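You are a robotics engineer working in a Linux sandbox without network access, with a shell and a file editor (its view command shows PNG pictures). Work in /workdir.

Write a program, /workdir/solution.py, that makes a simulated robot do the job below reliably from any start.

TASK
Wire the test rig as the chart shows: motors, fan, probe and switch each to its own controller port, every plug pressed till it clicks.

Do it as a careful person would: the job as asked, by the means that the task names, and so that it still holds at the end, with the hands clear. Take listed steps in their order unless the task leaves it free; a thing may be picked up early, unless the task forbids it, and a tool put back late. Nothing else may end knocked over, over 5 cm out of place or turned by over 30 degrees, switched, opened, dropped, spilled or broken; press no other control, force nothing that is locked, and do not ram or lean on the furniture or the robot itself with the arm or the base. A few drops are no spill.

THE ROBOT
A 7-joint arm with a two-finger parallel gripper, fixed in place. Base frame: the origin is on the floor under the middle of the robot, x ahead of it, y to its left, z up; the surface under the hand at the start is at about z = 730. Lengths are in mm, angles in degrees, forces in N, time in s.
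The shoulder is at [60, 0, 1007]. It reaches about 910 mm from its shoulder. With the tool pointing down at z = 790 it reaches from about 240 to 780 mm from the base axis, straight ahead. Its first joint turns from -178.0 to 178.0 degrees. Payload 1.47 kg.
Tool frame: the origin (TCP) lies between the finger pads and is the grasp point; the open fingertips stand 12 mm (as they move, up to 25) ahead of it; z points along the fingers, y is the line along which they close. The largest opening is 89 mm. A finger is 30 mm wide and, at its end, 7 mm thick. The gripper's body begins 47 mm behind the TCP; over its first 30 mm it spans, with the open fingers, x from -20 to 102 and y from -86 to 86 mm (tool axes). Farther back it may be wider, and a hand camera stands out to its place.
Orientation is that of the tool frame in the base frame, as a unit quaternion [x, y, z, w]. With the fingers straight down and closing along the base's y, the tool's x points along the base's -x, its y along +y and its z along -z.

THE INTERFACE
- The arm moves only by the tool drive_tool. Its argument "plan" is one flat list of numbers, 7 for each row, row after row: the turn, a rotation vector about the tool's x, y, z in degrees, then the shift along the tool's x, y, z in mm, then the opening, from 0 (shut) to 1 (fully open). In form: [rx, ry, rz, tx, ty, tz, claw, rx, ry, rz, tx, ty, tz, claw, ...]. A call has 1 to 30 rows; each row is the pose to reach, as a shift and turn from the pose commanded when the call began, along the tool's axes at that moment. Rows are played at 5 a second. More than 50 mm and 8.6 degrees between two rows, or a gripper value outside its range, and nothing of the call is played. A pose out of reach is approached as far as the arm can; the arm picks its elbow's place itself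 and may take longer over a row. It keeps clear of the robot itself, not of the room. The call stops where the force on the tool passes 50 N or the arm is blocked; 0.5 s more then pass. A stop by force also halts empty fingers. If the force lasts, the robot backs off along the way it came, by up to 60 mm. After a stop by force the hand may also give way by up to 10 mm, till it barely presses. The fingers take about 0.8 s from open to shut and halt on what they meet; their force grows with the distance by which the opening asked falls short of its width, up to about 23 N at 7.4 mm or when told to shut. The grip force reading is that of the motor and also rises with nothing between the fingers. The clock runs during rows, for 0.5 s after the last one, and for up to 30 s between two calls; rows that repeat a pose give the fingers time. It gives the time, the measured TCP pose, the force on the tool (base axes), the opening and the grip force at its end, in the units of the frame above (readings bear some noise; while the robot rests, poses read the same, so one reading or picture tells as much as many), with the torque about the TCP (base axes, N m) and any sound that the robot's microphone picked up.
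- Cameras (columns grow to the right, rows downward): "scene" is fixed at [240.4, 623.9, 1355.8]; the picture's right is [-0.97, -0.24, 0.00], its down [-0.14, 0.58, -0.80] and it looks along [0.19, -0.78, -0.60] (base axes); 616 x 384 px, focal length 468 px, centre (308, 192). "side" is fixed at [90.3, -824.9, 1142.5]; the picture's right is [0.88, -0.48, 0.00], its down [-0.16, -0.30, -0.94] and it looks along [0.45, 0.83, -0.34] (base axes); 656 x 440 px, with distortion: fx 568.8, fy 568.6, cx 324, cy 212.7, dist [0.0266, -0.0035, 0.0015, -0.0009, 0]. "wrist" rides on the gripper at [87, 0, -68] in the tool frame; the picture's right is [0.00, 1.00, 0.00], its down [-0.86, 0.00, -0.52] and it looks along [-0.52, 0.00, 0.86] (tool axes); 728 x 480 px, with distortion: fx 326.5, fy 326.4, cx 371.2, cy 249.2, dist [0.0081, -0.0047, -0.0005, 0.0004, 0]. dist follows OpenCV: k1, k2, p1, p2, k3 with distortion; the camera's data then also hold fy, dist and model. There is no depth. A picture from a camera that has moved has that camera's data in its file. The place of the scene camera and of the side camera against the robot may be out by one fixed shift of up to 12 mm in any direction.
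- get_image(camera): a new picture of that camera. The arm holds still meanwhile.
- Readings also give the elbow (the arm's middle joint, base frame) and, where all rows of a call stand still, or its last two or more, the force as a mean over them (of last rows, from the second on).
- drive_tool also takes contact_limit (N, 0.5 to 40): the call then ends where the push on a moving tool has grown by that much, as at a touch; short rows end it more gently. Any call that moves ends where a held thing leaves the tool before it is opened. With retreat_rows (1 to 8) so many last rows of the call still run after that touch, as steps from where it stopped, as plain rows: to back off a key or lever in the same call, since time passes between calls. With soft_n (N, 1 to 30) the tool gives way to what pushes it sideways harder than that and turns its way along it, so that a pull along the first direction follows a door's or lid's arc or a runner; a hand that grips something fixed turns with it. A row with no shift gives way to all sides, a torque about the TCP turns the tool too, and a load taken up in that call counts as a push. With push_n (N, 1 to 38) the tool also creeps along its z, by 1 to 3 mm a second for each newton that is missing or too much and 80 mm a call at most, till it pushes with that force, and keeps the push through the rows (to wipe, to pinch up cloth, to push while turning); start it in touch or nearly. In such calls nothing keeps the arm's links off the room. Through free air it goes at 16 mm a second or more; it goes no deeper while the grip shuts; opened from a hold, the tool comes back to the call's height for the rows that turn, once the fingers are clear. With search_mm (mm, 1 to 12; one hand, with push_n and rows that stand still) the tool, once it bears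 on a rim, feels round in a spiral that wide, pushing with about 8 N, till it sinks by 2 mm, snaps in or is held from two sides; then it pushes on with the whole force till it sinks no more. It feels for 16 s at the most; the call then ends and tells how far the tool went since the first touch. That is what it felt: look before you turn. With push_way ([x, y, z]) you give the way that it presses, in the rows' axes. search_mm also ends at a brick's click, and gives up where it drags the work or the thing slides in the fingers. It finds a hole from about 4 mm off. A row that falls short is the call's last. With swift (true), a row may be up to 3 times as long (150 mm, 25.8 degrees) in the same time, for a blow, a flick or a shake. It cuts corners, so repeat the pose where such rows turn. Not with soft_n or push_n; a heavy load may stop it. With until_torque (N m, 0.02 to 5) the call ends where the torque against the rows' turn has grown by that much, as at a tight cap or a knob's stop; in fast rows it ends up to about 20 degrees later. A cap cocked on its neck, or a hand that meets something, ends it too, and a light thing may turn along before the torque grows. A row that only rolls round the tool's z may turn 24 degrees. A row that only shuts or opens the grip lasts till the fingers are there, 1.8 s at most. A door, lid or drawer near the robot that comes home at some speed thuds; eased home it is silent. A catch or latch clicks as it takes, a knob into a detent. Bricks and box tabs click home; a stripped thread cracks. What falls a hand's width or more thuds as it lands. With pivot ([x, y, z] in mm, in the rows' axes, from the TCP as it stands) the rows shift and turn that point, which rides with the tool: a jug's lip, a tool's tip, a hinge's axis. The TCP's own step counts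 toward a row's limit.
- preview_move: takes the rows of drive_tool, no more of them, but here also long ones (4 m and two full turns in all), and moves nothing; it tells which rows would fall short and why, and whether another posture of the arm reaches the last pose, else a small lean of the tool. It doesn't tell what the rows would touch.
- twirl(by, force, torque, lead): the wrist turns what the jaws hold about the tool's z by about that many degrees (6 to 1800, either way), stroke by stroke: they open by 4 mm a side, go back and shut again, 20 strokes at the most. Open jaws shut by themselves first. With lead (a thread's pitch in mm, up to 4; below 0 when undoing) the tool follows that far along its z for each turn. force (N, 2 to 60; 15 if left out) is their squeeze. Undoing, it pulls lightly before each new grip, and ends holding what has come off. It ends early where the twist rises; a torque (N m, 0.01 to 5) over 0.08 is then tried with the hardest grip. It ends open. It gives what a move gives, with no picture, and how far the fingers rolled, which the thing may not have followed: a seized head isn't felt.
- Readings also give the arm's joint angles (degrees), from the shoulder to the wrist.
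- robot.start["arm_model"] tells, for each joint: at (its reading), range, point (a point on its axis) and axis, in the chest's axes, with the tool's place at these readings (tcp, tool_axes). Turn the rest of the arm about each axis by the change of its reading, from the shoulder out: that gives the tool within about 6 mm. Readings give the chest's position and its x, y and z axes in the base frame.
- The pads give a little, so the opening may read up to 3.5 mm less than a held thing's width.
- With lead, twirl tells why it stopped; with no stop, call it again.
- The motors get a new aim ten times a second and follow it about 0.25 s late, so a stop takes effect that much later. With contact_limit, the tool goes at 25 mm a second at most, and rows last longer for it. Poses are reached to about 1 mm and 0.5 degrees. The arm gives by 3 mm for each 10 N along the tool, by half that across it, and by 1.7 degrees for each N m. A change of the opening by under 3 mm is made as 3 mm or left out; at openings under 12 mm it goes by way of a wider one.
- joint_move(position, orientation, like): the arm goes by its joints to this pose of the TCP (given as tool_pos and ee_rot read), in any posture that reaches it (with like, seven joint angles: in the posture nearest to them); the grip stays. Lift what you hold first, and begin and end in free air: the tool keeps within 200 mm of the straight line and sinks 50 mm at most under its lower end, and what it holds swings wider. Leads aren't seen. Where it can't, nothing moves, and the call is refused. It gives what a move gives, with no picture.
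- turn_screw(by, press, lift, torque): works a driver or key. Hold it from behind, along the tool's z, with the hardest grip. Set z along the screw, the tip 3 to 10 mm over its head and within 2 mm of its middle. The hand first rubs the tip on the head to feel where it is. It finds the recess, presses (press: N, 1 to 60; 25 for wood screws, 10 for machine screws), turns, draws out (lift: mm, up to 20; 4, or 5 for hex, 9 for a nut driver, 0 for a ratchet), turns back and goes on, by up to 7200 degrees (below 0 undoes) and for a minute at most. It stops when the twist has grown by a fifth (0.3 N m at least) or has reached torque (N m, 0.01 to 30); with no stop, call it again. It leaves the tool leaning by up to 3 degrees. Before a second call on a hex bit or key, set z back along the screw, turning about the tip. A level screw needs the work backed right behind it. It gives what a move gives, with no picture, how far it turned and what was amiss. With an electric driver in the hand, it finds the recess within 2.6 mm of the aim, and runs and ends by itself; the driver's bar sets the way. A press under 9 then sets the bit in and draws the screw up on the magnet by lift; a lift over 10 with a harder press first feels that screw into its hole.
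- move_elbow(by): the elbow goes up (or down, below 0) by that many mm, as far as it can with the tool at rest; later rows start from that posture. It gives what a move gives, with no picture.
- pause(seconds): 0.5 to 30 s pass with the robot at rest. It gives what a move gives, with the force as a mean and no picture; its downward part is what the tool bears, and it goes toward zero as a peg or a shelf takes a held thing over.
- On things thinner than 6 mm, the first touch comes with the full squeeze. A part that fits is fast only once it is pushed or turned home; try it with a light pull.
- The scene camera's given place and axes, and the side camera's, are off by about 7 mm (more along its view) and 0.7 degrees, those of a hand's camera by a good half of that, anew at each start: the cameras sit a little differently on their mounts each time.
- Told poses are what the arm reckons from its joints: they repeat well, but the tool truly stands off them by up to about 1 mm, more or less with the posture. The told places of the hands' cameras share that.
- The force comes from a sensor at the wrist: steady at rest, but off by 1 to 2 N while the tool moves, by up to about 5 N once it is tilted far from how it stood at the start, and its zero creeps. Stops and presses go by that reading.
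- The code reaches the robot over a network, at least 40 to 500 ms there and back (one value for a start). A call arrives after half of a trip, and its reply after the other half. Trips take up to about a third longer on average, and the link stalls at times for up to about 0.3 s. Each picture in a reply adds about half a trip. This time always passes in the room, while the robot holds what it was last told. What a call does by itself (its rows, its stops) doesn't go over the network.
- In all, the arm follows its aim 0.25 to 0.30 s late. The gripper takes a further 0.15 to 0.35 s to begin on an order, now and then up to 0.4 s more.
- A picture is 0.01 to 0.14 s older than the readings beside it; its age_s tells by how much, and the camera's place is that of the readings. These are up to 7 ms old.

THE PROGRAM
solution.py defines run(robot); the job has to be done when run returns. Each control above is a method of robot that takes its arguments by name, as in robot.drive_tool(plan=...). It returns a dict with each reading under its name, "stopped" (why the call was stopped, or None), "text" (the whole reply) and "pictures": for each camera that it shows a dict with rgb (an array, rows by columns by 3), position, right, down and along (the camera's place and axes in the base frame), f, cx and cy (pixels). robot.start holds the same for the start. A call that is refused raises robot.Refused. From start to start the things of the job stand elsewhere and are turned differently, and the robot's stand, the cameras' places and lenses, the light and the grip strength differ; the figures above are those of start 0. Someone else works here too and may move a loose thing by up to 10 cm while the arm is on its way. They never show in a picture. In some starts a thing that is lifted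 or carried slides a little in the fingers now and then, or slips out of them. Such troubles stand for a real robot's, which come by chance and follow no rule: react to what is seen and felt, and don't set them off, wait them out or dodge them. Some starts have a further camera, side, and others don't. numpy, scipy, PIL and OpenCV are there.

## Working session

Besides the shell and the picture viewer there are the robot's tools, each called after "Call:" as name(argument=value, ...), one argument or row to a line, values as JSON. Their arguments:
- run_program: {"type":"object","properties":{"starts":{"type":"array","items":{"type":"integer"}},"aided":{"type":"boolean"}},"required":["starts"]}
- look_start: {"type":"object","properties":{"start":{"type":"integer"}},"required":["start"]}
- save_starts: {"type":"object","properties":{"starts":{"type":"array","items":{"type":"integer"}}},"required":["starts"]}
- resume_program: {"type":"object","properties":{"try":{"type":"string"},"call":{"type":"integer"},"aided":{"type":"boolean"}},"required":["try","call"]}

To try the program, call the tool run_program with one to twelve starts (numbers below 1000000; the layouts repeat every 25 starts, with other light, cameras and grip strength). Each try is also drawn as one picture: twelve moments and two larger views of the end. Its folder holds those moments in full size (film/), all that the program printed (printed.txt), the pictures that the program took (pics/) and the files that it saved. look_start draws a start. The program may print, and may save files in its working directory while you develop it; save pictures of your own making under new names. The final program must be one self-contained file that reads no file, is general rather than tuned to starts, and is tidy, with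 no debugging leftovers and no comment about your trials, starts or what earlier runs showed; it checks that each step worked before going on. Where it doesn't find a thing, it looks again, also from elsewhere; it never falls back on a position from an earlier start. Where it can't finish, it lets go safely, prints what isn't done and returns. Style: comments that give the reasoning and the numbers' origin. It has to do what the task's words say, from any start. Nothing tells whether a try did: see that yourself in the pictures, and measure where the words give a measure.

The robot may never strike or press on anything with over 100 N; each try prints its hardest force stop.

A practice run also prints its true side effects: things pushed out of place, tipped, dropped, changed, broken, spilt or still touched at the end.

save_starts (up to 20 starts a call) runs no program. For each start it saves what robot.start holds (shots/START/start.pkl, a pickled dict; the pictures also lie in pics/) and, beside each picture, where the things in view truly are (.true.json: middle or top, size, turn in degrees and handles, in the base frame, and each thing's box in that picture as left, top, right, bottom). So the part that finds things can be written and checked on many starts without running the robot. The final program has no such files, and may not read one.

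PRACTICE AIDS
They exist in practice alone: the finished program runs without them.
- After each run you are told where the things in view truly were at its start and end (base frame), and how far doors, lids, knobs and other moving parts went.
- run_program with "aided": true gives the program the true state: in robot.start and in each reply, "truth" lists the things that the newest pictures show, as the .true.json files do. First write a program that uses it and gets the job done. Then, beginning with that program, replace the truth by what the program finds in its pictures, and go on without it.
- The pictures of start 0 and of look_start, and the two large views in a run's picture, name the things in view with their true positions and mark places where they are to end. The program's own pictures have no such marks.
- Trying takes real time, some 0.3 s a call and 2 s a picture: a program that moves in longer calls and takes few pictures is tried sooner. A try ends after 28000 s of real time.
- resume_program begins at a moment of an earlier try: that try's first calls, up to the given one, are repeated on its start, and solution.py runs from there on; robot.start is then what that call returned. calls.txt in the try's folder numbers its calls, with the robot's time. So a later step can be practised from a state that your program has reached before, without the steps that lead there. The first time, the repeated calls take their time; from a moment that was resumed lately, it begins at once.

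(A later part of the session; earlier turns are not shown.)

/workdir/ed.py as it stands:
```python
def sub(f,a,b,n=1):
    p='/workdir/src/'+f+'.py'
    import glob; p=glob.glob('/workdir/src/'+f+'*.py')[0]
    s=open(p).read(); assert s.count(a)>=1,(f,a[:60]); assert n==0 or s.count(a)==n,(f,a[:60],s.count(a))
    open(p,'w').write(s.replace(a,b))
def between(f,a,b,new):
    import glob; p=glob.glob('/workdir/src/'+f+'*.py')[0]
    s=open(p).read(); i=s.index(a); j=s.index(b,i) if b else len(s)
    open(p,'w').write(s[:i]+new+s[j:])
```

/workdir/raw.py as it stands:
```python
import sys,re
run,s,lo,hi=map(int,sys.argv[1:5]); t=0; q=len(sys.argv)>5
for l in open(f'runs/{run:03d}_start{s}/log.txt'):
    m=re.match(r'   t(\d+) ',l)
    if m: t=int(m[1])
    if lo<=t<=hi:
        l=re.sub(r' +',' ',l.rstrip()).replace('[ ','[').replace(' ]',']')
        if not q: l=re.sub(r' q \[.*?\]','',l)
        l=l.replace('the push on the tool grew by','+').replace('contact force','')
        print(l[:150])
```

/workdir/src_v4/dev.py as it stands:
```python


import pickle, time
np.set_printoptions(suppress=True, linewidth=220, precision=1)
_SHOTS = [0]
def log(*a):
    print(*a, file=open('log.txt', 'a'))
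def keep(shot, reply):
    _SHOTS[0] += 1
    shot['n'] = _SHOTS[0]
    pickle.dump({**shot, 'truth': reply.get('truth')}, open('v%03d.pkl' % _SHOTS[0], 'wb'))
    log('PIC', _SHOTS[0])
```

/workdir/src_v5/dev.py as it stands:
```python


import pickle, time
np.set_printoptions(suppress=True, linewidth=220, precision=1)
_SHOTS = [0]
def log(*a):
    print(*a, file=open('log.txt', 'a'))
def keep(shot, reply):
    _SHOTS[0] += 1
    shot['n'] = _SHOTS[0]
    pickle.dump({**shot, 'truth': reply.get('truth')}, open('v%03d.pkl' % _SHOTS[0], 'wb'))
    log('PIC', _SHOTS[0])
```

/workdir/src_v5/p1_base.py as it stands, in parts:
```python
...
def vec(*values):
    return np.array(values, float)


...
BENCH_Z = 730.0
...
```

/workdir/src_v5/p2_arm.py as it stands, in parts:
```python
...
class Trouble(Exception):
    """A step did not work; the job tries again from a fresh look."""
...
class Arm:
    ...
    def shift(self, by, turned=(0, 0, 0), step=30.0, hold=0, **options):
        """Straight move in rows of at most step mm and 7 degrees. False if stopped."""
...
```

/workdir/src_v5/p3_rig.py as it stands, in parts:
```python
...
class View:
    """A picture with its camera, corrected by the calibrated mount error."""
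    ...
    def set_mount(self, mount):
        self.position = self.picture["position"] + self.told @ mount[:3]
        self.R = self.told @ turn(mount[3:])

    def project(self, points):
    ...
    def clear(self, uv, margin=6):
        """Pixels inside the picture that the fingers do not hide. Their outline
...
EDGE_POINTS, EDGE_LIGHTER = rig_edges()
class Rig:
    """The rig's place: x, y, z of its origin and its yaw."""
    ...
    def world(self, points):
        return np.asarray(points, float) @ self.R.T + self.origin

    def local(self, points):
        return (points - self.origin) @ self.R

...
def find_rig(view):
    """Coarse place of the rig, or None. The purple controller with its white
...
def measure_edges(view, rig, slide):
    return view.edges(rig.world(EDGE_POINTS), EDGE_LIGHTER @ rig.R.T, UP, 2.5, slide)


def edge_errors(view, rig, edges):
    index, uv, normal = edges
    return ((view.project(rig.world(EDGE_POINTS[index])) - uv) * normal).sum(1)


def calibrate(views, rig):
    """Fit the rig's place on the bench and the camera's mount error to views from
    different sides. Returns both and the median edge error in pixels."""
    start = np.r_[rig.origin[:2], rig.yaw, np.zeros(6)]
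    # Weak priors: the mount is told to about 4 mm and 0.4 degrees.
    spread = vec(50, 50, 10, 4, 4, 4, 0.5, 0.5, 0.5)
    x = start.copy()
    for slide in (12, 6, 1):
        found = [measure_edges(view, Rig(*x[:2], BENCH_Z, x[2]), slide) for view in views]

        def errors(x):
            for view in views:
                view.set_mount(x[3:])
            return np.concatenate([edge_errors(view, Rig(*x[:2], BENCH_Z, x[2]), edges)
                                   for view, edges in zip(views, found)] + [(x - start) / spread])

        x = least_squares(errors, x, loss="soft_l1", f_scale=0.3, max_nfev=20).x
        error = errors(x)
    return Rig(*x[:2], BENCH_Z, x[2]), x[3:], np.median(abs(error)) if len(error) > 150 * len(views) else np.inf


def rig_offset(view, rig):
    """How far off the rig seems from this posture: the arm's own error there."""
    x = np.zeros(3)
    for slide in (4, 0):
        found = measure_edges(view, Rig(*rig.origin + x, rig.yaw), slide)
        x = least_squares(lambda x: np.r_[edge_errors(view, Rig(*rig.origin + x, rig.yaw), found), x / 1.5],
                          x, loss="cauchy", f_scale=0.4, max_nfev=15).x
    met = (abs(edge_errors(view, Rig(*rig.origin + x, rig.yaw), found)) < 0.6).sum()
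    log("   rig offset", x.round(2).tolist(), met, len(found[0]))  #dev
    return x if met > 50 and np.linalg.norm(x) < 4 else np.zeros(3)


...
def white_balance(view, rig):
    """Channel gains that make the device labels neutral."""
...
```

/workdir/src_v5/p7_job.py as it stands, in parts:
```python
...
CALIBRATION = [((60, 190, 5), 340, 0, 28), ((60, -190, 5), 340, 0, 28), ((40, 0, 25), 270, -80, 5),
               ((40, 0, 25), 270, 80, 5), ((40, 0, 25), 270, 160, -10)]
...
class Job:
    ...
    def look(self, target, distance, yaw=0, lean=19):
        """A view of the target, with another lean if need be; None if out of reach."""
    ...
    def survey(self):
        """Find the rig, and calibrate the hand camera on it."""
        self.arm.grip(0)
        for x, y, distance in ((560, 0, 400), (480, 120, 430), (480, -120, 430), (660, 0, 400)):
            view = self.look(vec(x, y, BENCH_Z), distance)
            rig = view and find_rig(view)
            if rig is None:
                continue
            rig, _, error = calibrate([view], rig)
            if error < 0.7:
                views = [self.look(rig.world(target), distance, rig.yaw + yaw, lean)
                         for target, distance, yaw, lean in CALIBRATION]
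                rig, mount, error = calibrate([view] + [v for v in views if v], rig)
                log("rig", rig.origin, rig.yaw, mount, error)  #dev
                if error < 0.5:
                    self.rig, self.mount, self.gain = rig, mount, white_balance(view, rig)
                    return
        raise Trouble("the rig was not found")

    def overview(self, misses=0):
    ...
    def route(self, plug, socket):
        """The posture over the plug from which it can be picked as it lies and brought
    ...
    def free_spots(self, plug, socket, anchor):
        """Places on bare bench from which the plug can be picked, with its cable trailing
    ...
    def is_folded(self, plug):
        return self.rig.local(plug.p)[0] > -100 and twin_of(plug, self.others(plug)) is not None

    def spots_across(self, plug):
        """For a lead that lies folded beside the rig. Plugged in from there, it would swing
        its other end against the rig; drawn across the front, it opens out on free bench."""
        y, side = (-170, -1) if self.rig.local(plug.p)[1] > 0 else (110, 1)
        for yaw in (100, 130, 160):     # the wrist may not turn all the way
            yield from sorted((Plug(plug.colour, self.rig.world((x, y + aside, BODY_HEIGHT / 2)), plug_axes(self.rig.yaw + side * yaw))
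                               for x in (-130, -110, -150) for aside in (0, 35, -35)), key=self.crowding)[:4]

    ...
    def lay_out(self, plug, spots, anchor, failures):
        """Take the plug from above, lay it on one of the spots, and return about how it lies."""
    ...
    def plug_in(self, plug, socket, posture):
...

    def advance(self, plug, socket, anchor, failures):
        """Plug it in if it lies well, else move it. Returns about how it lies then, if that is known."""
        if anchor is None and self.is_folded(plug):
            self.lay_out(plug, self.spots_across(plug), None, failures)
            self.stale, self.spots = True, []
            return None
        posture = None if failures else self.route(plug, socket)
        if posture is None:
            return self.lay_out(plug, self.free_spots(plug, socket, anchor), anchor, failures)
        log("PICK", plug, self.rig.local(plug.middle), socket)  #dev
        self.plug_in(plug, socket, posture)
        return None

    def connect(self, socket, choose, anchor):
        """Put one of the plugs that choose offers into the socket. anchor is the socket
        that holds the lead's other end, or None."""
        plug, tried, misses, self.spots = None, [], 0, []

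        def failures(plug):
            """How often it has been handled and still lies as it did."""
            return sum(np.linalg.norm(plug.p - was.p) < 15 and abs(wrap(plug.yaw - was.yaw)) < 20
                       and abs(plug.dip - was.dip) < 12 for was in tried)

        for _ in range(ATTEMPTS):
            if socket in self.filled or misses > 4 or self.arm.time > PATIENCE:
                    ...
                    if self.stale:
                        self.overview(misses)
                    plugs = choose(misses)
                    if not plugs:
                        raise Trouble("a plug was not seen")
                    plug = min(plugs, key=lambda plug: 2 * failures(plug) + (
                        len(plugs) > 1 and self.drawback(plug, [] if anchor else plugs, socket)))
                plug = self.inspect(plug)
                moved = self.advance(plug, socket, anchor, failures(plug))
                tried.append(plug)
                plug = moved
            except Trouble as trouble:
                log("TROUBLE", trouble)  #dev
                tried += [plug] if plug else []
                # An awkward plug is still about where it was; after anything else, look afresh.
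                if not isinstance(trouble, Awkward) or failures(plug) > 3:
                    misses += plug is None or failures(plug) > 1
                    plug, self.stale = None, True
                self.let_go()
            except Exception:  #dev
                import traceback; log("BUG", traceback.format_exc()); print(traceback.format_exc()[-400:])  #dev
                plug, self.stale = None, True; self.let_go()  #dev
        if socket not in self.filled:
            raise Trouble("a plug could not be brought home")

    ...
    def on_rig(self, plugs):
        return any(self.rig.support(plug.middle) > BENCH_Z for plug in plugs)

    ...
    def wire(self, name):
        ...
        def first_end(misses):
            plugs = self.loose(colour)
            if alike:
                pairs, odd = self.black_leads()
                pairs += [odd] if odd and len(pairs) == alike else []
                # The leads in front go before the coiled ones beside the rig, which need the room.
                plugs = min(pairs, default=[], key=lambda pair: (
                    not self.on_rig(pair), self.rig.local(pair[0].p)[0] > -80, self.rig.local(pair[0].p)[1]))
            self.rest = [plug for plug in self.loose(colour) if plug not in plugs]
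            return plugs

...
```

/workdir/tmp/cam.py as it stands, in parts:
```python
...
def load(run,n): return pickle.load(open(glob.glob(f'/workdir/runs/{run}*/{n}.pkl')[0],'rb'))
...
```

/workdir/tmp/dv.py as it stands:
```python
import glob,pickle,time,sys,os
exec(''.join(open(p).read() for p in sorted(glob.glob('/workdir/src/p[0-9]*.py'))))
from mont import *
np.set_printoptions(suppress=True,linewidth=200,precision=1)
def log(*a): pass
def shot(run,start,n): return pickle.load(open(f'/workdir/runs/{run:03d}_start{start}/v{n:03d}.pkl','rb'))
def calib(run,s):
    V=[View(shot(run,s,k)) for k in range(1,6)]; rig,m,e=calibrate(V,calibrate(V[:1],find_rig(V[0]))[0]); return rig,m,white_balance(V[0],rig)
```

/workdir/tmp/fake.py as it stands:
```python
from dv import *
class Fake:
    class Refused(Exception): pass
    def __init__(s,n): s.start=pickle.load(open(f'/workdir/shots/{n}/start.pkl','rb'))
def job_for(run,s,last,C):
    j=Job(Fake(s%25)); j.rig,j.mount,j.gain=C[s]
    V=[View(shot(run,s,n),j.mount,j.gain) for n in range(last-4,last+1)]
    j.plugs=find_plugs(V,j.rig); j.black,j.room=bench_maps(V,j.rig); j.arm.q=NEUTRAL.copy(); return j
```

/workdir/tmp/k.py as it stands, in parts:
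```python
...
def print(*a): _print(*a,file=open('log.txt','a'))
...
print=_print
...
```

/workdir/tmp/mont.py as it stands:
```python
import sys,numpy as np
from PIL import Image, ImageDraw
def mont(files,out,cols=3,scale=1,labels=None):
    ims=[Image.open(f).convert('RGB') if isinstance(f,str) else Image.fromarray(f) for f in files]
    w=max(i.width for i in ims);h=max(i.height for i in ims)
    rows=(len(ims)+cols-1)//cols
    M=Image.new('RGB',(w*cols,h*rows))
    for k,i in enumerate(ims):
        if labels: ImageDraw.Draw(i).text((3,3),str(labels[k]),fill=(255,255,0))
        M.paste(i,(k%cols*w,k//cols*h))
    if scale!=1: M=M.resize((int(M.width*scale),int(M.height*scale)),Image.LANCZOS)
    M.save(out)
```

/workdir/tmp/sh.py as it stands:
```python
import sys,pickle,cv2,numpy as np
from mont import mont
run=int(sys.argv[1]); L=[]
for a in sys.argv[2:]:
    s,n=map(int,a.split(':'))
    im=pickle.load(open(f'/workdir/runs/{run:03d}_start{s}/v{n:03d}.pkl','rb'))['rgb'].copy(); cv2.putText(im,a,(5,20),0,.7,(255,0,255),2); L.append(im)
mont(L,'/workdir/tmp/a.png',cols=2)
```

```bash
cd /workdir; cat tmp/t25.py; cat build.py; ls runs/026_start58 | head -20; head -30 runs/026_start58/log.txt | cut -c1-140
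```

```text
from dv import *
from fake import Fake
from multiprocessing import Pool
def calib6(run,s):
    V=[View(shot(run,s,k)) for k in range(1,7)]; rig,m,e=calibrate(V,calibrate(V[:1],find_rig(V[0]))[0]); return rig,m,white_balance(V[0],rig)
def _c(a):
    r,m,g=calib6(*a); return np.r_[r.origin,r.yaw],m,g
def cal(run,s):
    f=f'/workdir/tmp/cal_{run}_{s}.pkl'
    if not os.path.exists(f): pickle.dump(_c((run,s)),open(f,'wb'))
    r,m,g=pickle.load(open(f,'rb')); return Rig(*r),m,g
def overviews(run,s):
    L=open(f'/workdir/runs/{run:03d}_start{s}/log.txt').read().splitlines(); out=[];last=0;filled=[];first=0
    for l in L:
        if l.startswith('PIC '): last=int(l.split()[1])
        if l.startswith('SEATED'): filled=filled+[eval(l[7:l.index(')')+1])]
        if l.startswith('SEEN'): out.append((last,filled,l[5:]))
    return out
def job_for(run,s,last,n=5):
    filled=[o[1] for o in overviews(run,s) if o[0]==last][0]
    j=Job(Fake(s%25)); j.rig,j.mount,j.gain=cal(run,s); j.filled=list(filled)
    V=[View(shot(run,s,k),j.mount,j.gain) for k in range(last-n+1,last+1)]
    xs,ys=j.rig.plan_axes()
    j.plugs=find_plugs(V,j.rig,filled,xs[:-110],ys,740,False); j.cables,j.room=bench_maps(V,j.rig); j.arm.q=NEUTRAL.copy(); j.V=V; return j
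if __name__=='__main__':
    for s,last,colour,name in ((14,52,'yellow','end switch'),(14,205,'red','cooling fan')):
        j=job_for(21,s,last); print(j.rig.origin)
        _,anchor,socket=WIRING[name]
        plug=j.loose(colour)[0]; print(plug,j.rig.local(plug.middle))
        op=j.pinches(plug,0); print(len(op))
        j.spots=[]
        sp=list(j.free_spots(plug,socket,anchor)); print('spots',len(sp),[(j.rig.local(p.middle)[:2].round(),round(p.yaw)) for p in sp[:8]])
        g=Grip(heel_range(socket)[1],False); seat=g.seat_pose(j.rig,socket,180)
        print('clear',clearance(j.rig,*seat,obstacles(j.rig,j.filled),g.width), j.kinematics.postures([seat],NEUTRAL))
import sys,re,glob
# usage: build.py final | build.py [extra.py ...]
parts=sorted(glob.glob('/workdir/src/p[0-9]*.py'))
src=[open(p).read() for p in parts]
if sys.argv[1:]==['final']:
    s=''.join(l for l in ''.join(src).splitlines(True) if not l.rstrip().endswith('#dev'))
else:
    s=src[0]+open('/workdir/src/dev.py').read()+''.join(src[1:])+''.join('\n\n'+open(f).read() for f in sys.argv[1:])
open('/workdir/solution.py','w').write(s)
compile(s,'solution.py','exec');print(len(s.splitlines()),'lines')
calls.txt
film
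film.png
log.txt
pics
printed.txt
solution.py
v001.pkl
v002.pkl
v003.pkl
v004.pkl
v005.pkl
v006.pkl
v007.pkl
v008.pkl
v009.pkl
v010.pkl
v011.pkl
v012.pkl
v013.pkl
   t0 [473.5 247.9 990.8] F [0. 0. 0.] op 88.7 q [  22    1    9  111    0   67 -149]  
   t3 [473.3 247.9 990.6] F [ 0.  -0.1  0.2] op 0.0 q [  22    2    9  111    0   67 -149]  
travel 1 81
   t6 [ 499.1   -0.2 1037.3] F [-0.4  0.4  0. ] op 0.0 q [-10 -22   9 133   5  50  -4]  
PIC 1
travel 1 60
   t10 [470.  132.6 970.2] F [-0.7  0.9  0.3] op 0.0 q [ 40 -24 -19 148 -33  33  46]  
PIC 2
travel 1 58
   t14 [ 469.4 -247.6  970.1] F [-0.5  1.2  0.1] op 0.0 q [-38 -12   2 137  30  35 -57]  
PIC 3
travel 1 32
   t18 [545.3 -42.6 941.3] F [-0.6  0.2  0.2] op 0.0 q [-14   4  11 117  -6  58  80]  
PIC 4
travel 1 31
   t23 [544.9 -72.9 942. ] F [0. 0. 0.] op 0.0 q [-14   5   4 115   5  60 -93]  
PIC 5
travel 1 29
   t27 [516.3 -46.2 938.7] F [-0.5  0.3  0.4] op 0.0 q [  83  -42  -76  128  -52   64 -128]  
PIC 6
rig [503.7 -61.5 730. ] -0.0666772292616076 [ 4.2  4.1 -1.2 -0.3  0.   0. ] 0.21752355136373036
travel 1 0
   t32 [ 423.5  -81.2 1041.7] F [0.1 0.6 0.6] op 0.0 q [-11 -36  -4 142   3  55 -15]  
PIC 7
travel 1 14
   t34 [ 477.5 -291.9 1011.3] F [-0.5  0.4 -0.2] op 0.0 q [-40  -9  -2 129  33  40 -62]  
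PIC 8
travel 1 9
   t38 [ 478.3  138.7 1011.1] F [-0.8  1.   0.4] op 0.0 q [ 39 -27 -16 145 -35  35  47]  
PIC 9
```

```bash
cd /workdir; python build.py; cd tmp; cat dv.py; cat > t70.py <<'E'
from dv import *
V=[View(shot(26,58,k)) for k in range(1,7)]
r0=find_rig(V[0]); print(r0.origin,r0.yaw)
r1,m,e=calibrate(V[:1],r0); print(r1.origin,r1.yaw,m,e)
def rep(rig,m):
    for v in V:
        v.set_mount(m); f=measure_edges(v,rig,0); er=edge_errors(v,rig,f)
        uv=v.project(rig.world(EDGE_POINTS)); n=v.clear(uv,4).sum()
        print(n,len(er),(abs(er)<0.6).sum(),np.median(abs(er)).round(2),end=' | ')
    print()
rig=r1
for k in range(3):
    rig,m,e=calibrate(V,rig); print(rig.origin,rig.yaw,m,e); rep(rig,m)
rig,m,e=calibrate(V,Rig(498,-65,730,0)); print(rig.origin,rig.yaw,m,e); rep(rig,m)
E
python t70.py
```

```text
1912 lines
import glob,pickle,time,sys,os
exec(''.join(open(p).read() for p in sorted(glob.glob('/workdir/src/p[0-9]*.py'))))
from mont import *
np.set_printoptions(suppress=True,linewidth=200,precision=1)
def log(*a): pass
def shot(run,start,n): return pickle.load(open(f'/workdir/runs/{run:03d}_start{start}/v{n:03d}.pkl','rb'))
def calib(run,s):
    V=[View(shot(run,s,k)) for k in range(1,6)]; rig,m,e=calibrate(V,calibrate(V[:1],find_rig(V[0]))[0]); return rig,m,white_balance(V[0],rig)
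[510. -56. 730.] 0.0
[507.8 -57.7 730. ] -0.04604640050423866 [-0.   0.2 -2.4 -0.3  0.1  0. ] 0.12989668132257168
[503.7 -61.5 730. ] -0.0666772292616076 [ 4.2  4.1 -1.2 -0.3  0.   0. ] 0.21752355136373036
696 696 687 0.17 | 678 676 658 0.19 | 682 647 628 0.2 | 558 318 233 0.36 | 570 189 60 1.27 | 682 98 43 1.15 | 
[498.5 -65.9 730. ] -0.08683481653978069 [ 8.4  8.4 -0.8 -0.5  0.   0. ] 0.14728601149463383
696 696 683 0.15 | 678 676 664 0.16 | 682 646 628 0.16 | 580 563 555 0.12 | 583 583 582 0.12 | 682 682 671 0.18 | 
[498.5 -65.9 730. ] -0.08684327573187141 [ 8.4  8.4 -0.8 -0.5  0.   0. ] 0.14693959945572993
696 696 683 0.15 | 678 676 664 0.16 | 682 646 628 0.16 | 580 563 555 0.12 | 583 583 582 0.12 | 682 682 671 0.17 | 
[498.5 -65.9 730. ] -0.0867914177669881 [ 8.4  8.4 -0.8 -0.5  0.   0. ] 0.1469516326746298
696 696 683 0.15 | 678 676 664 0.16 | 682 646 628 0.16 | 580 563 555 0.12 | 583 583 582 0.12 | 682 682 671 0.17 | 
```

```bash
cd /workdir; cat ed.py; python - <<'E'
from ed import *
between('p3','def calibrate(views, rig):','def rig_offset(', '''def calibrate(views, rig):
    """Fit the rig's place on the bench and the camera's mount error to views from different
    sides. Returns both, and the share of the edges that fit in the worst view."""
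    start = np.r_[rig.origin[:2], rig.yaw, np.zeros(6)]
    # Weak priors: the mount is told to about 5 mm and 0.4 degrees.
    spread = vec(50, 50, 10, 5, 5, 5, 0.5, 0.5, 0.5)
    x = start.copy()

    def fit_of(x):
        for view in views:
            view.set_mount(x[3:])
        return Rig(*x[:2], BENCH_Z, x[2])

    # Seen from opposite sides, a mount that is 12 mm off shifts the rig by 30 pixels.
    for slide in (30, 15, 6, 1):
        found = [measure_edges(view, fit_of(x), slide) for view in views]

        def errors(x):
            rig = fit_of(x)
            return np.concatenate([edge_errors(view, rig, edges) for view, edges in zip(views, found)] + [(x - start) / spread])

        x = least_squares(errors, x, loss="soft_l1", f_scale=0.3, max_nfev=20).x
    rig = fit_of(x)
    shares = [(abs(edge_errors(view, rig, edges)) < 0.8).sum() / max(200, view.clear(view.project(rig.world(EDGE_POINTS))).sum())
              for view, edges in zip(views, found)]
    return rig, x[3:], min(shares)


''')
sub('p7','''            rig, _, error = calibrate([view], rig)
            if error < 0.7:''','''            rig, _, share = calibrate([view], rig)
            if share > 0.3:''')
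sub('p7','''                rig, mount, error = calibrate([view] + [v for v in views if v], rig)
                log("rig", rig.origin, rig.yaw, mount, error)  #dev
                if error < 0.5:''','''                rig, mount, share = calibrate([view] + [v for v in views if v], rig)
                log("rig", rig.origin, rig.yaw, mount, share)  #dev
                if share > 0.4:''')
E
sed -n '/^def calibrate/,/^def rig_offset/p' src/p3_rig.py | tail -8
cd tmp; cat > t70.py <<'E'
from dv import *
from multiprocessing import Pool
def f(a):
    run,s=a
    try: V=[View(shot(run,s,k)) for k in range(1,7)]
    except Exception as e: return f'{a} {e}'
    t=time.time(); r0=find_rig(V[0])
    r1,m,e1=calibrate(V[:1],r0)
    rig,m,e=calibrate(V,r1)
    o=(rig.origin[:2]-[448,-65]+25)%50-25
    return f'{a} {e1:.2f} off {o} {m} {e:.2f} {time.time()-t:.1f}s'
L=[(int(d.split('/')[-1][:3]),int(d.split('start')[-1])) for r in (21,23,26) for d in sorted(glob.glob(f'/workdir/runs/{r:03d}_start*'))]
with Pool(2) as p:
    for l in p.map(f,L): print(l)
E
OMP_NUM_THREADS=1 python t70.py
```

```text
def sub(f,a,b,n=1):
    p='/workdir/src/'+f+'.py'
    import glob; p=glob.glob('/workdir/src/'+f+'*.py')[0]
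    s=open(p).read(); assert s.count(a)>=1,(f,a[:60]); assert n==0 or s.count(a)==n,(f,a[:60],s.count(a))
    open(p,'w').write(s.replace(a,b))
def between(f,a,b,new):
    import glob; p=glob.glob('/workdir/src/'+f+'*.py')[0]
    s=open(p).read(); i=s.index(a); j=s.index(b,i) if b else len(s)
    open(p,'w').write(s[:i]+new+s[j:])
        x = least_squares(errors, x, loss="soft_l1", f_scale=0.3, max_nfev=20).x
    rig = fit_of(x)
    shares = [(abs(edge_errors(view, rig, edges)) < 0.8).sum() / max(200, view.clear(view.project(rig.world(EDGE_POINTS))).sum())
              for view, edges in zip(views, found)]
    return rig, x[3:], min(shares)


def rig_offset(view, rig):
(21, 13) 1.00 off [ 1.2 -0.5] [ 0.3 -1.9  3.1 -0.4 -0.5  0.1] 0.95 1.7s
(21, 14) 1.00 off [-0.3 -0.4] [-2.5  2.7  4.9 -0.4  0.3 -0.2] 0.92 2.0s
(21, 15) 0.93 off [1. 0.] [2.9 0.4 7.5 0.2 0.  0.3] 0.93 1.9s
(21, 16) 0.99 off [0.6 0. ] [-1.1  1.3  5.4 -0.1 -0.4 -0.2] 0.96 2.1s
(21, 17) 0.98 off [0.  0.8] [ 1.   3.8 -0.4 -0.  -0.3  0.3] 0.95 1.8s
(21, 18) 0.99 off [-0.3  0.5] [-3.5  3.  -4.4 -0.3 -0.5 -0.2] 0.96 2.0s
(21, 19) 1.00 off [-0.9  0.5] [-0.6  0.8  1.9  0.2 -0.4 -0.3] 0.96 2.1s
(21, 20) 0.98 off [ 0.8 -0. ] [-1.1  3.6 11.2  0.2 -0.3  0.2] 0.95 1.7s
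(21, 21) 0.95 off [-1.8  0.1] [ 2.4  0.7 -7.3 -0.1 -0.2  0.5] 0.93 2.2s
(21, 22) 0.99 off [-0.5  0.8] [-7.6  2.3  1.5 -0.4  0.  -0. ] 0.96 1.9s
(21, 23) 0.99 off [-0.8  1. ] [-1.5  3.5 -2.3 -0.8  0.2 -0.2] 0.94 1.7s
(21, 24) 1.00 off [0.3 1.1] [ 3.2  1.2  0.2 -0.1  0.6  0.1] 0.94 2.0s
(23, 26) 0.99 off [0.4 1.5] [ 0.9  0.4 -4.  -0.2  0.1  0. ] 0.96 1.7s
(23, 27) 0.99 off [0.3 0.5] [ 1.4  0.3 -1.1 -0.1 -0.  -0.6] 0.95 1.8s
(23, 28) 0.99 off [-0.1 -0.8] [ 2.8  0.3 -6.2 -0.2 -0.   0.1] 0.96 2.5s
(23, 29) 0.96 off [-0.7  1. ] [-2.4  2.7 -0.8 -0.4  0.1 -0.5] 0.96 1.9s
(23, 30) 0.99 off [-0.5  0.5] [-0.6 -1.9 -3.1  0.1 -0.2 -0. ] 0.95 2.2s
(23, 31) 0.97 off [-0.4  0.7] [ 2.1 -1.8 -0.4 -0.4 -0.   0.3] 0.93 1.8s
(23, 32) 1.00 off [-0.7 -0.1] [-0.4 -0.2  1.2 -0.1 -0.1  0.3] 0.96 1.9s
(23, 33) 0.99 off [-0.  1.] [ 2.8 -2.   5.6  0.5 -0.2  0.2] 0.94 1.9s
(23, 34) 0.64 off [ 6.5 -4.2] [ 7.5 -5.5 16.2  0.   0.1 -0.1] 0.07 2.3s
(23, 35) 0.93 off [-0.2  0.4] [ 0.2 -0.  -1.4  0.  -0.2  0.4] 0.93 2.4s
(23, 36) 0.97 off [ 0.6 -0. ] [ 4.3 -1.7  5.7 -0.1 -0.  -0. ] 0.96 2.3s
(23, 37) 0.95 off [0.7 1.9] [ 1.5 -1.9  2.2 -0.7  0.1 -0.2] 0.95 2.1s
(26, 52) 1.00 off [0.4 0.8] [-2.7  0.5  1.8 -0.4 -0.1 -0.1] 0.96 2.1s
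(26, 53) 0.99 off [-0.2  0.1] [ 3.  -3.8  1.7 -0.2  0.   0.1] 0.95 1.8s
(26, 54) 0.95 off [-0.   0.8] [ 2.2  2.6 -5.  -0.1  0.1  0.1] 0.94 2.5s
(26, 56) 0.98 off [-0.8 -0.2] [-4.3  2.   2.4  0.3  0.2  0.2] 0.96 2.4s
(26, 58) 1.00 off [ 0.5 -0.9] [ 8.4  8.4 -0.8 -0.5  0.   0. ] 0.95 2.1s
(26, 59) 0.97 off [-1.   0.6] [ 2.6  7.3 -9.8  0.5 -0.6  0.1] 0.91 1.9s
(26, 62) 0.95 off [-0.8 -0.2] [-0.5 -1.3 13.6 -0.2  0.  -0.2] 0.96 1.7s
(26, 66) 0.99 off [-0.7  0. ] [-2.3  1.6 -4.4 -0.1 -0.5  0. ] 0.91 1.5s
(26, 69) 0.99 off [-0.8 -0.1] [-1.3  1.2  8.6 -0.2 -0.1 -0.1] 0.97 2.0s
```

```bash
cd /workdir/tmp; cat > t71.py <<'E'
from dv import *
V=[View(shot(23,34,k)) for k in range(1,7)]
r0=find_rig(V[0]); print(r0.origin,r0.yaw)
r1,m,e=calibrate(V[:1],r0); print(r1.origin,r1.yaw,m,e)
def rep(rig,m):
    for v in V:
        v.set_mount(m); f=measure_edges(v,rig,0); er=edge_errors(v,rig,f)
        uv=v.project(rig.world(EDGE_POINTS)); n=v.clear(uv,4).sum()
        print(n,len(er),(abs(er)<0.6).sum(),np.median(abs(er)).round(2),end=' | ')
    print()
rig=r1
for k in range(3):
    rig,m,e=calibrate(V,rig); print(rig.origin,rig.yaw,m,e); rep(rig,m)
for v in V:
    v.set_mount(np.zeros(6)); r=find_rig(v); print(r and (r.origin,r.yaw))
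T=json.load(open(glob.glob('/workdir/shots/9/pics/*scene*.true.json')[0])) if 0 else 0
E
python t71.py; grep "^rig" ../runs/023_start34/log.txt; grep "^rig" ../runs/0[12]*_start9/log.txt | tail -1; python sh.py 23 34:1 34:2 34:4 34:6
```

```text
[604. -12. 730.] 0.0
[620.5  -8.9 730. ] -0.21138262373852382 [ 0.  -0.2 21.1  3.8 -0.3 -0. ] 0.6368
[604.5 -19.2 730. ] 0.043663502775945516 [ 7.5 -5.5 16.2  0.   0.1 -0.1] 0.06851311953352769
618 615 609 0.14 | 651 651 626 0.18 | 676 647 637 0.18 | 569 210 57 1.36 | 534 309 136 1.02 | 686 170 39 1.47 | 
[598.4 -13.6 730. ] 0.04276333702969286 [ 1.7 -1.3 16.4 -0.3  0.2 -0.1] 0.9571005917159763
618 617 611 0.12 | 651 651 651 0.13 | 676 647 642 0.13 | 559 558 554 0.13 | 546 546 544 0.15 | 681 681 676 0.12 | 
[598.4 -13.6 730. ] 0.04290295645049507 [ 1.7 -1.3 16.4 -0.3  0.2 -0.1] 0.9571005917159763
618 617 611 0.12 | 651 651 651 0.13 | 676 647 642 0.13 | 559 558 554 0.13 | 546 546 544 0.14 | 681 681 676 0.12 | 
(array([604., -12., 730.]), np.float64(0.0))
(array([598., -22., 730.]), np.float64(0.0))
(array([600.,   4., 730.]), np.float64(0.0))
(array([596., -20., 730.]), np.float64(0.0))
(array([592.,  -8., 730.]), np.float64(0.0))
(array([590., -16., 730.]), np.float64(0.0))
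rig [617.3 -13.8 730. ] -0.016032629999983537 [ 4.8 32.6 27.   8.6 -0.3 -0.2] 0.7724753942327373
rig [598.5 -13.8 730. ] 0.12722942436745524 [ 1.8 -0.6 16.3 -0.2  0.2 -0.2] 0.13805825384697956
```

View /workdir/tmp/a.png

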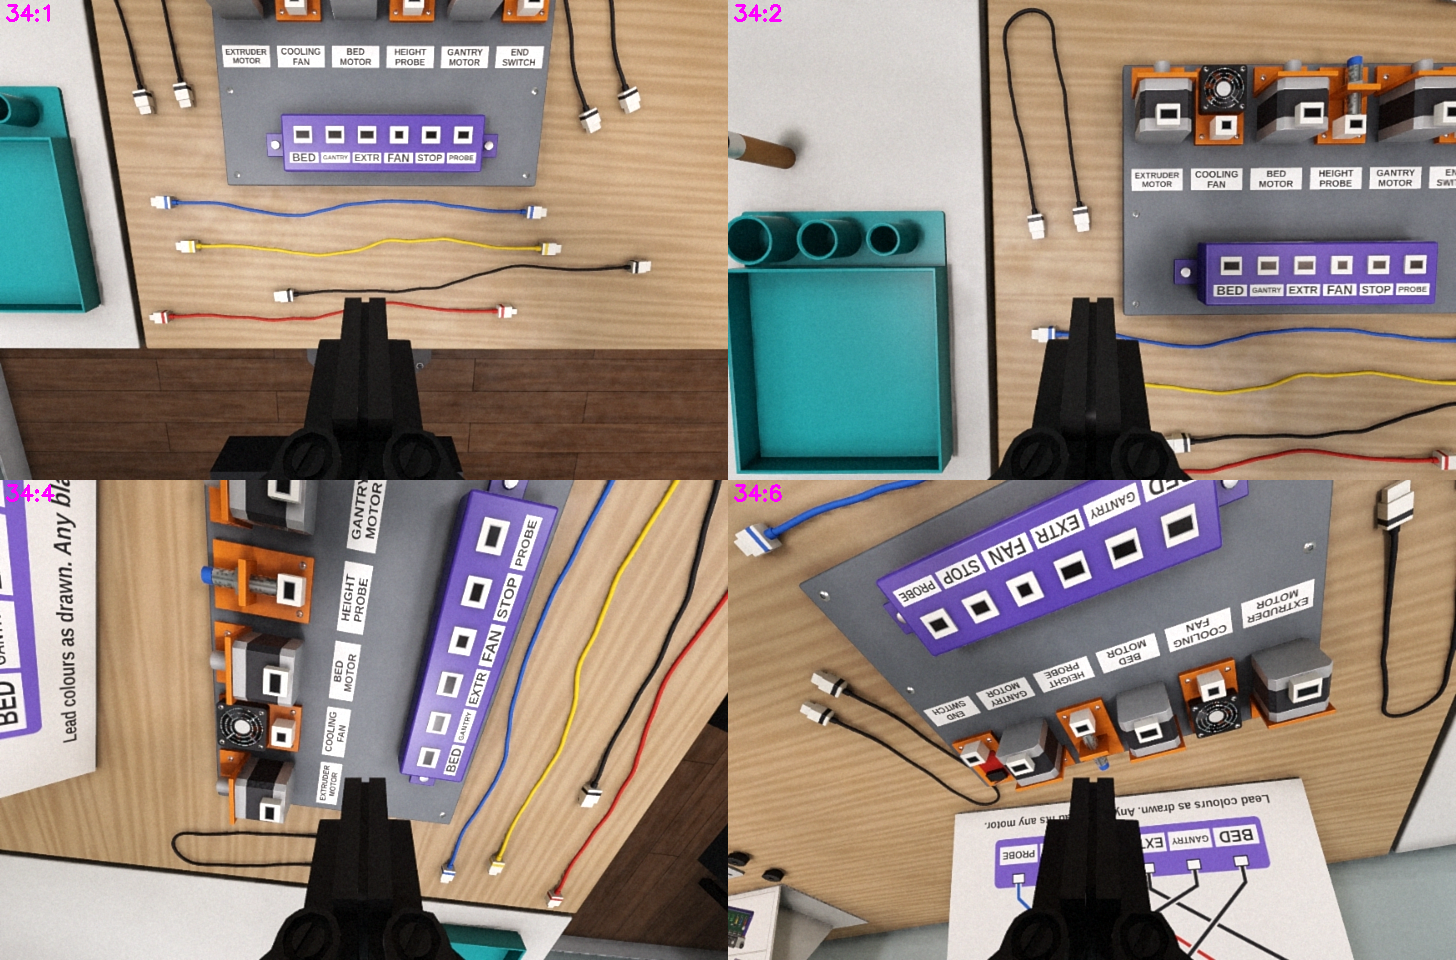

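```bash
cd /workdir; python - <<'E'
from ed import *
between('p7','            if rig is None:\n                continue\n            rig, _, share','        raise Trouble("the rig was not found")','''            if rig:
                views = [self.look(rig.world(target), distance, rig.yaw + yaw, lean)
                         for target, distance, yaw, lean in CALIBRATION]
                rig, mount, share = calibrate([view] + [v for v in views if v], rig)
                log("rig", rig.origin, rig.yaw, mount, share)  #dev
                if share > 0.6:
                    self.rig, self.mount, self.gain = rig, mount, white_balance(view, rig)
                    return
''')
sub('p3','for slide in (30, 15, 6, 1):','for slide in (30, 30, 15, 6, 1):')
E
cd tmp; sed -i 's/    r1,m,e1=calibrate(V\[:1\],r0)/    r1,e1=r0,0/' t70.py; sed -i 's/for r in (21,23,26)/for r in (19,20,21,23,26)/' t70.py; OMP_NUM_THREADS=1 python t70.py | awk '{print $1,$2,$(NF-1),$NF}' | tr '\n' ';'
sed -i 's/calibrate(V,calibrate(V\[:1\],find_rig(V\[0\]))\[0\])/calibrate(V,find_rig(V[0]))/' t25.py dv.py
```

```text
(19, 4) directory: '/workdir/runs/019_start4/v004.pkl';(20, 11) directory: '/workdir/runs/020_start11/v006.pkl';(21, 13) 0.95 3.3s;(21, 14) 0.92 3.8s;(21, 15) 0.93 3.8s;(21, 16) 0.96 3.8s;(21, 17) 0.95 4.0s;(21, 18) 0.96 3.6s;(21, 19) 0.96 2.8s;(21, 20) 0.95 2.6s;(21, 21) 0.93 2.8s;(21, 22) 0.96 2.9s;(21, 23) 0.94 2.6s;(21, 24) 0.94 2.5s;(23, 26) 0.96 2.5s;(23, 27) 0.95 2.5s;(23, 28) 0.96 2.9s;(23, 29) 0.96 3.3s;(23, 30) 0.95 2.4s;(23, 31) 0.93 2.5s;(23, 32) 0.96 2.6s;(23, 33) 0.94 2.6s;(23, 34) 0.96 2.5s;(23, 35) 0.93 2.6s;(23, 36) 0.96 2.4s;(23, 37) 0.95 2.5s;(26, 52) 0.96 2.4s;(26, 53) 0.95 2.6s;(26, 54) 0.94 2.5s;(26, 56) 0.96 2.5s;(26, 58) 0.95 2.7s;(26, 59) 0.91 2.6s;(26, 62) 0.96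 2.2s;(26, 66) 0.91 1.9s;(26, 69) 0.96 2.1s;
```

```bash
cd /workdir; python raw.py 26 54 175 270 | grep -E "touch|band|offset|press.*push [1-9][0-9]|grip|insertion" | cut -c1-90; echo; python raw.py 26 56 430 535 | grep -E "touch|band|offset|press.*push [1-9][0-9]|grip|insertion|BED" | cut -c1-90
```

```text
 band 2.6 0.98
 rig offset [-0.64, -0.08, 0.38] 388 460
 touch (0, 3.2) depth 0.5 push 8.1
 touch (-0.3, 0) depth 0.5 push 6.0
 touch (-1.8, 0) depth 0.3 push 5.6
 touch (1.2, 0) depth 0.8 push 6.8
 touch (-3.3, 0) depth 0.6 push 7.9
 touch (-0.3, 1.3) depth 0.5 push 7.7
 touch (-0.3, -1.3) depth 0.4 push 8.8
 touch (2.7, 0) depth 2.6 push 5.7
 press [0.4 0.] depth 2.7 push 10.8 []
 press [0.5 -0.1] depth 2.7 push 14.5 []
 press [1.4 0.] depth 3.0 push 17.8 []
 press [1.7 -0.2] depth 3.0 push 19.7 []
 press [1.7 0.1] depth 3.3 push 22.8 []
 press [1.8 -0.2] depth 4.6 push 24.5 []
 press [1.6 -0.2] depth 5.5 push 27.2 []
 touch (0, 3.2) depth 5.0 push 5.4
 insertion False (-4.8, 0) 1

 BED gap 0.5 force 21 open 14.0 -> 14.0
 band -0.1 0.95
 band -0.3 0.95
 rig offset [-0.15, 0.18, 0.16] 237 247
 touch (0, 3.2) depth 2.3 push 5.8
 touch (-0.3, 0) depth 3.4 push 5.2
 press [0.2 -0.1] depth 3.5 push 10.3 []
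 press [0.3 -0.1] depth 3.4 push 13.3 []
 press [0.3 -0.3] depth 3.4 push 16.5 []
 press [0.6 -0.1] depth 3.3 push 19.7 []
 touch (0, 3.2) depth 2.1 push 5.6
 touch (-1.8, 0) depth 3.1 push 5.2
 press [0.2 -0.4] depth 3.2 push 11.3 []
 press [0.4 -0.1] depth 3.2 push 14.2 []
 press [0.3 0.] depth 3.3 push 16.1 []
 press [0.4 -0.3] depth 3.3 push 19.3 []
 touch (0, 3.2) depth 2.4 push 6.2
 touch (1.2, 0) depth 3.8 push 5.9
 press [0.4 0.] depth 4.8 push 13.0 []
 press [0.9 0.1] depth 5.1 push 15.3 []
 press [0.7 0.1] depth 5.4 push 16.4 []
 press [0.6 0.] depth 5.5 push 18.0 []
 press [0.5 0.] depth 5.7 push 21.2 []
 press [0.6 0.] depth 5.8 push 23.9 []
 press [0.7 -0.3] depth 6.0 push 26.6 []
 insertion False (1.2, 0) 3
```

```bash
cd /workdir; python - <<'E'
from ed import *
between('p7','    def advance(self, plug, socket, anchor, failures):','    def connect(self','''    def shift(self, plug, socket, anchor, failures):
        """Move a plug that cannot be plugged in as it lies. Returns about how it lies then, if that is known."""
        if anchor or not self.is_folded(plug):
            return self.lay_out(plug, self.free_spots(plug, socket, anchor), anchor, failures)
        self.lay_out(plug, self.spots_across(plug), None, failures)
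        self.stale, self.spots = True, []
        return None

''')
sub('p7','plug, tried, misses, self.spots = None, [], 0, []','plug, tried, picks, misses, self.spots = None, [], 0, 0, []')
sub('p7','''                moved = self.advance(plug, socket, anchor, failures(plug))
                tried.append(plug)
                plug = moved
''','''                # A pick may fail by chance; after two, the plug is moved.
                posture = self.route(plug, socket) if picks < 2 and (anchor or not self.is_folded(plug)) else None
                if posture is None:
                    moved = self.shift(plug, socket, anchor, max(0, failures(plug) - picks))
                    tried.append(plug)
                    plug, picks = moved, 0
                else:
                    log("PICK", plug, self.rig.local(plug.middle), socket)  #dev
                    picks += 1
                    self.plug_in(plug, socket, posture)
''')
sub('p7','''                    misses += plug is None or failures(plug) > 1
                    plug, self.stale = None, True
''','''                    misses += plug is None or failures(plug) > 1
                    plug, picks, self.stale = None, 0, True
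''')
sub('p7','''not self.on_rig(pair), self.rig.local(pair[0].p)[0] > -80, self.rig.local(pair[0].p)[1]))''','''not self.on_rig(pair), any(map(self.is_folded, pair)), self.rig.local(pair[0].p)[1]))''')
E
grep -n "def twin_of" -A14 src/p4*; python build.py; cd tmp; python sim.py 2>&1 | tail -12 | cut -c1-200
```

```text
372:def twin_of(plug, others):
373-    """A lead that is folded in two has its plugs side by side, about 45 mm apart."""
374-    return next((other for other in others if other is not plug and other.colour == plug.colour
375-                 and np.linalg.norm(other.p - plug.p) < 65 and abs(wrap(other.yaw - plug.yaw)) < 20), None)
1918 lines
height probe None [<black [ 346.9 -124.5  735.3] y-97 d4 r-0 s0.95>]
0 0 the blue plug did not go in
21 0 the blue plug did not go in
-16 0 the blue plug did not go in
5 25 the blue plug did not go in
20 -45 the blue plug did not go in
[np.float64(1.0), np.float64(1.6)]
```

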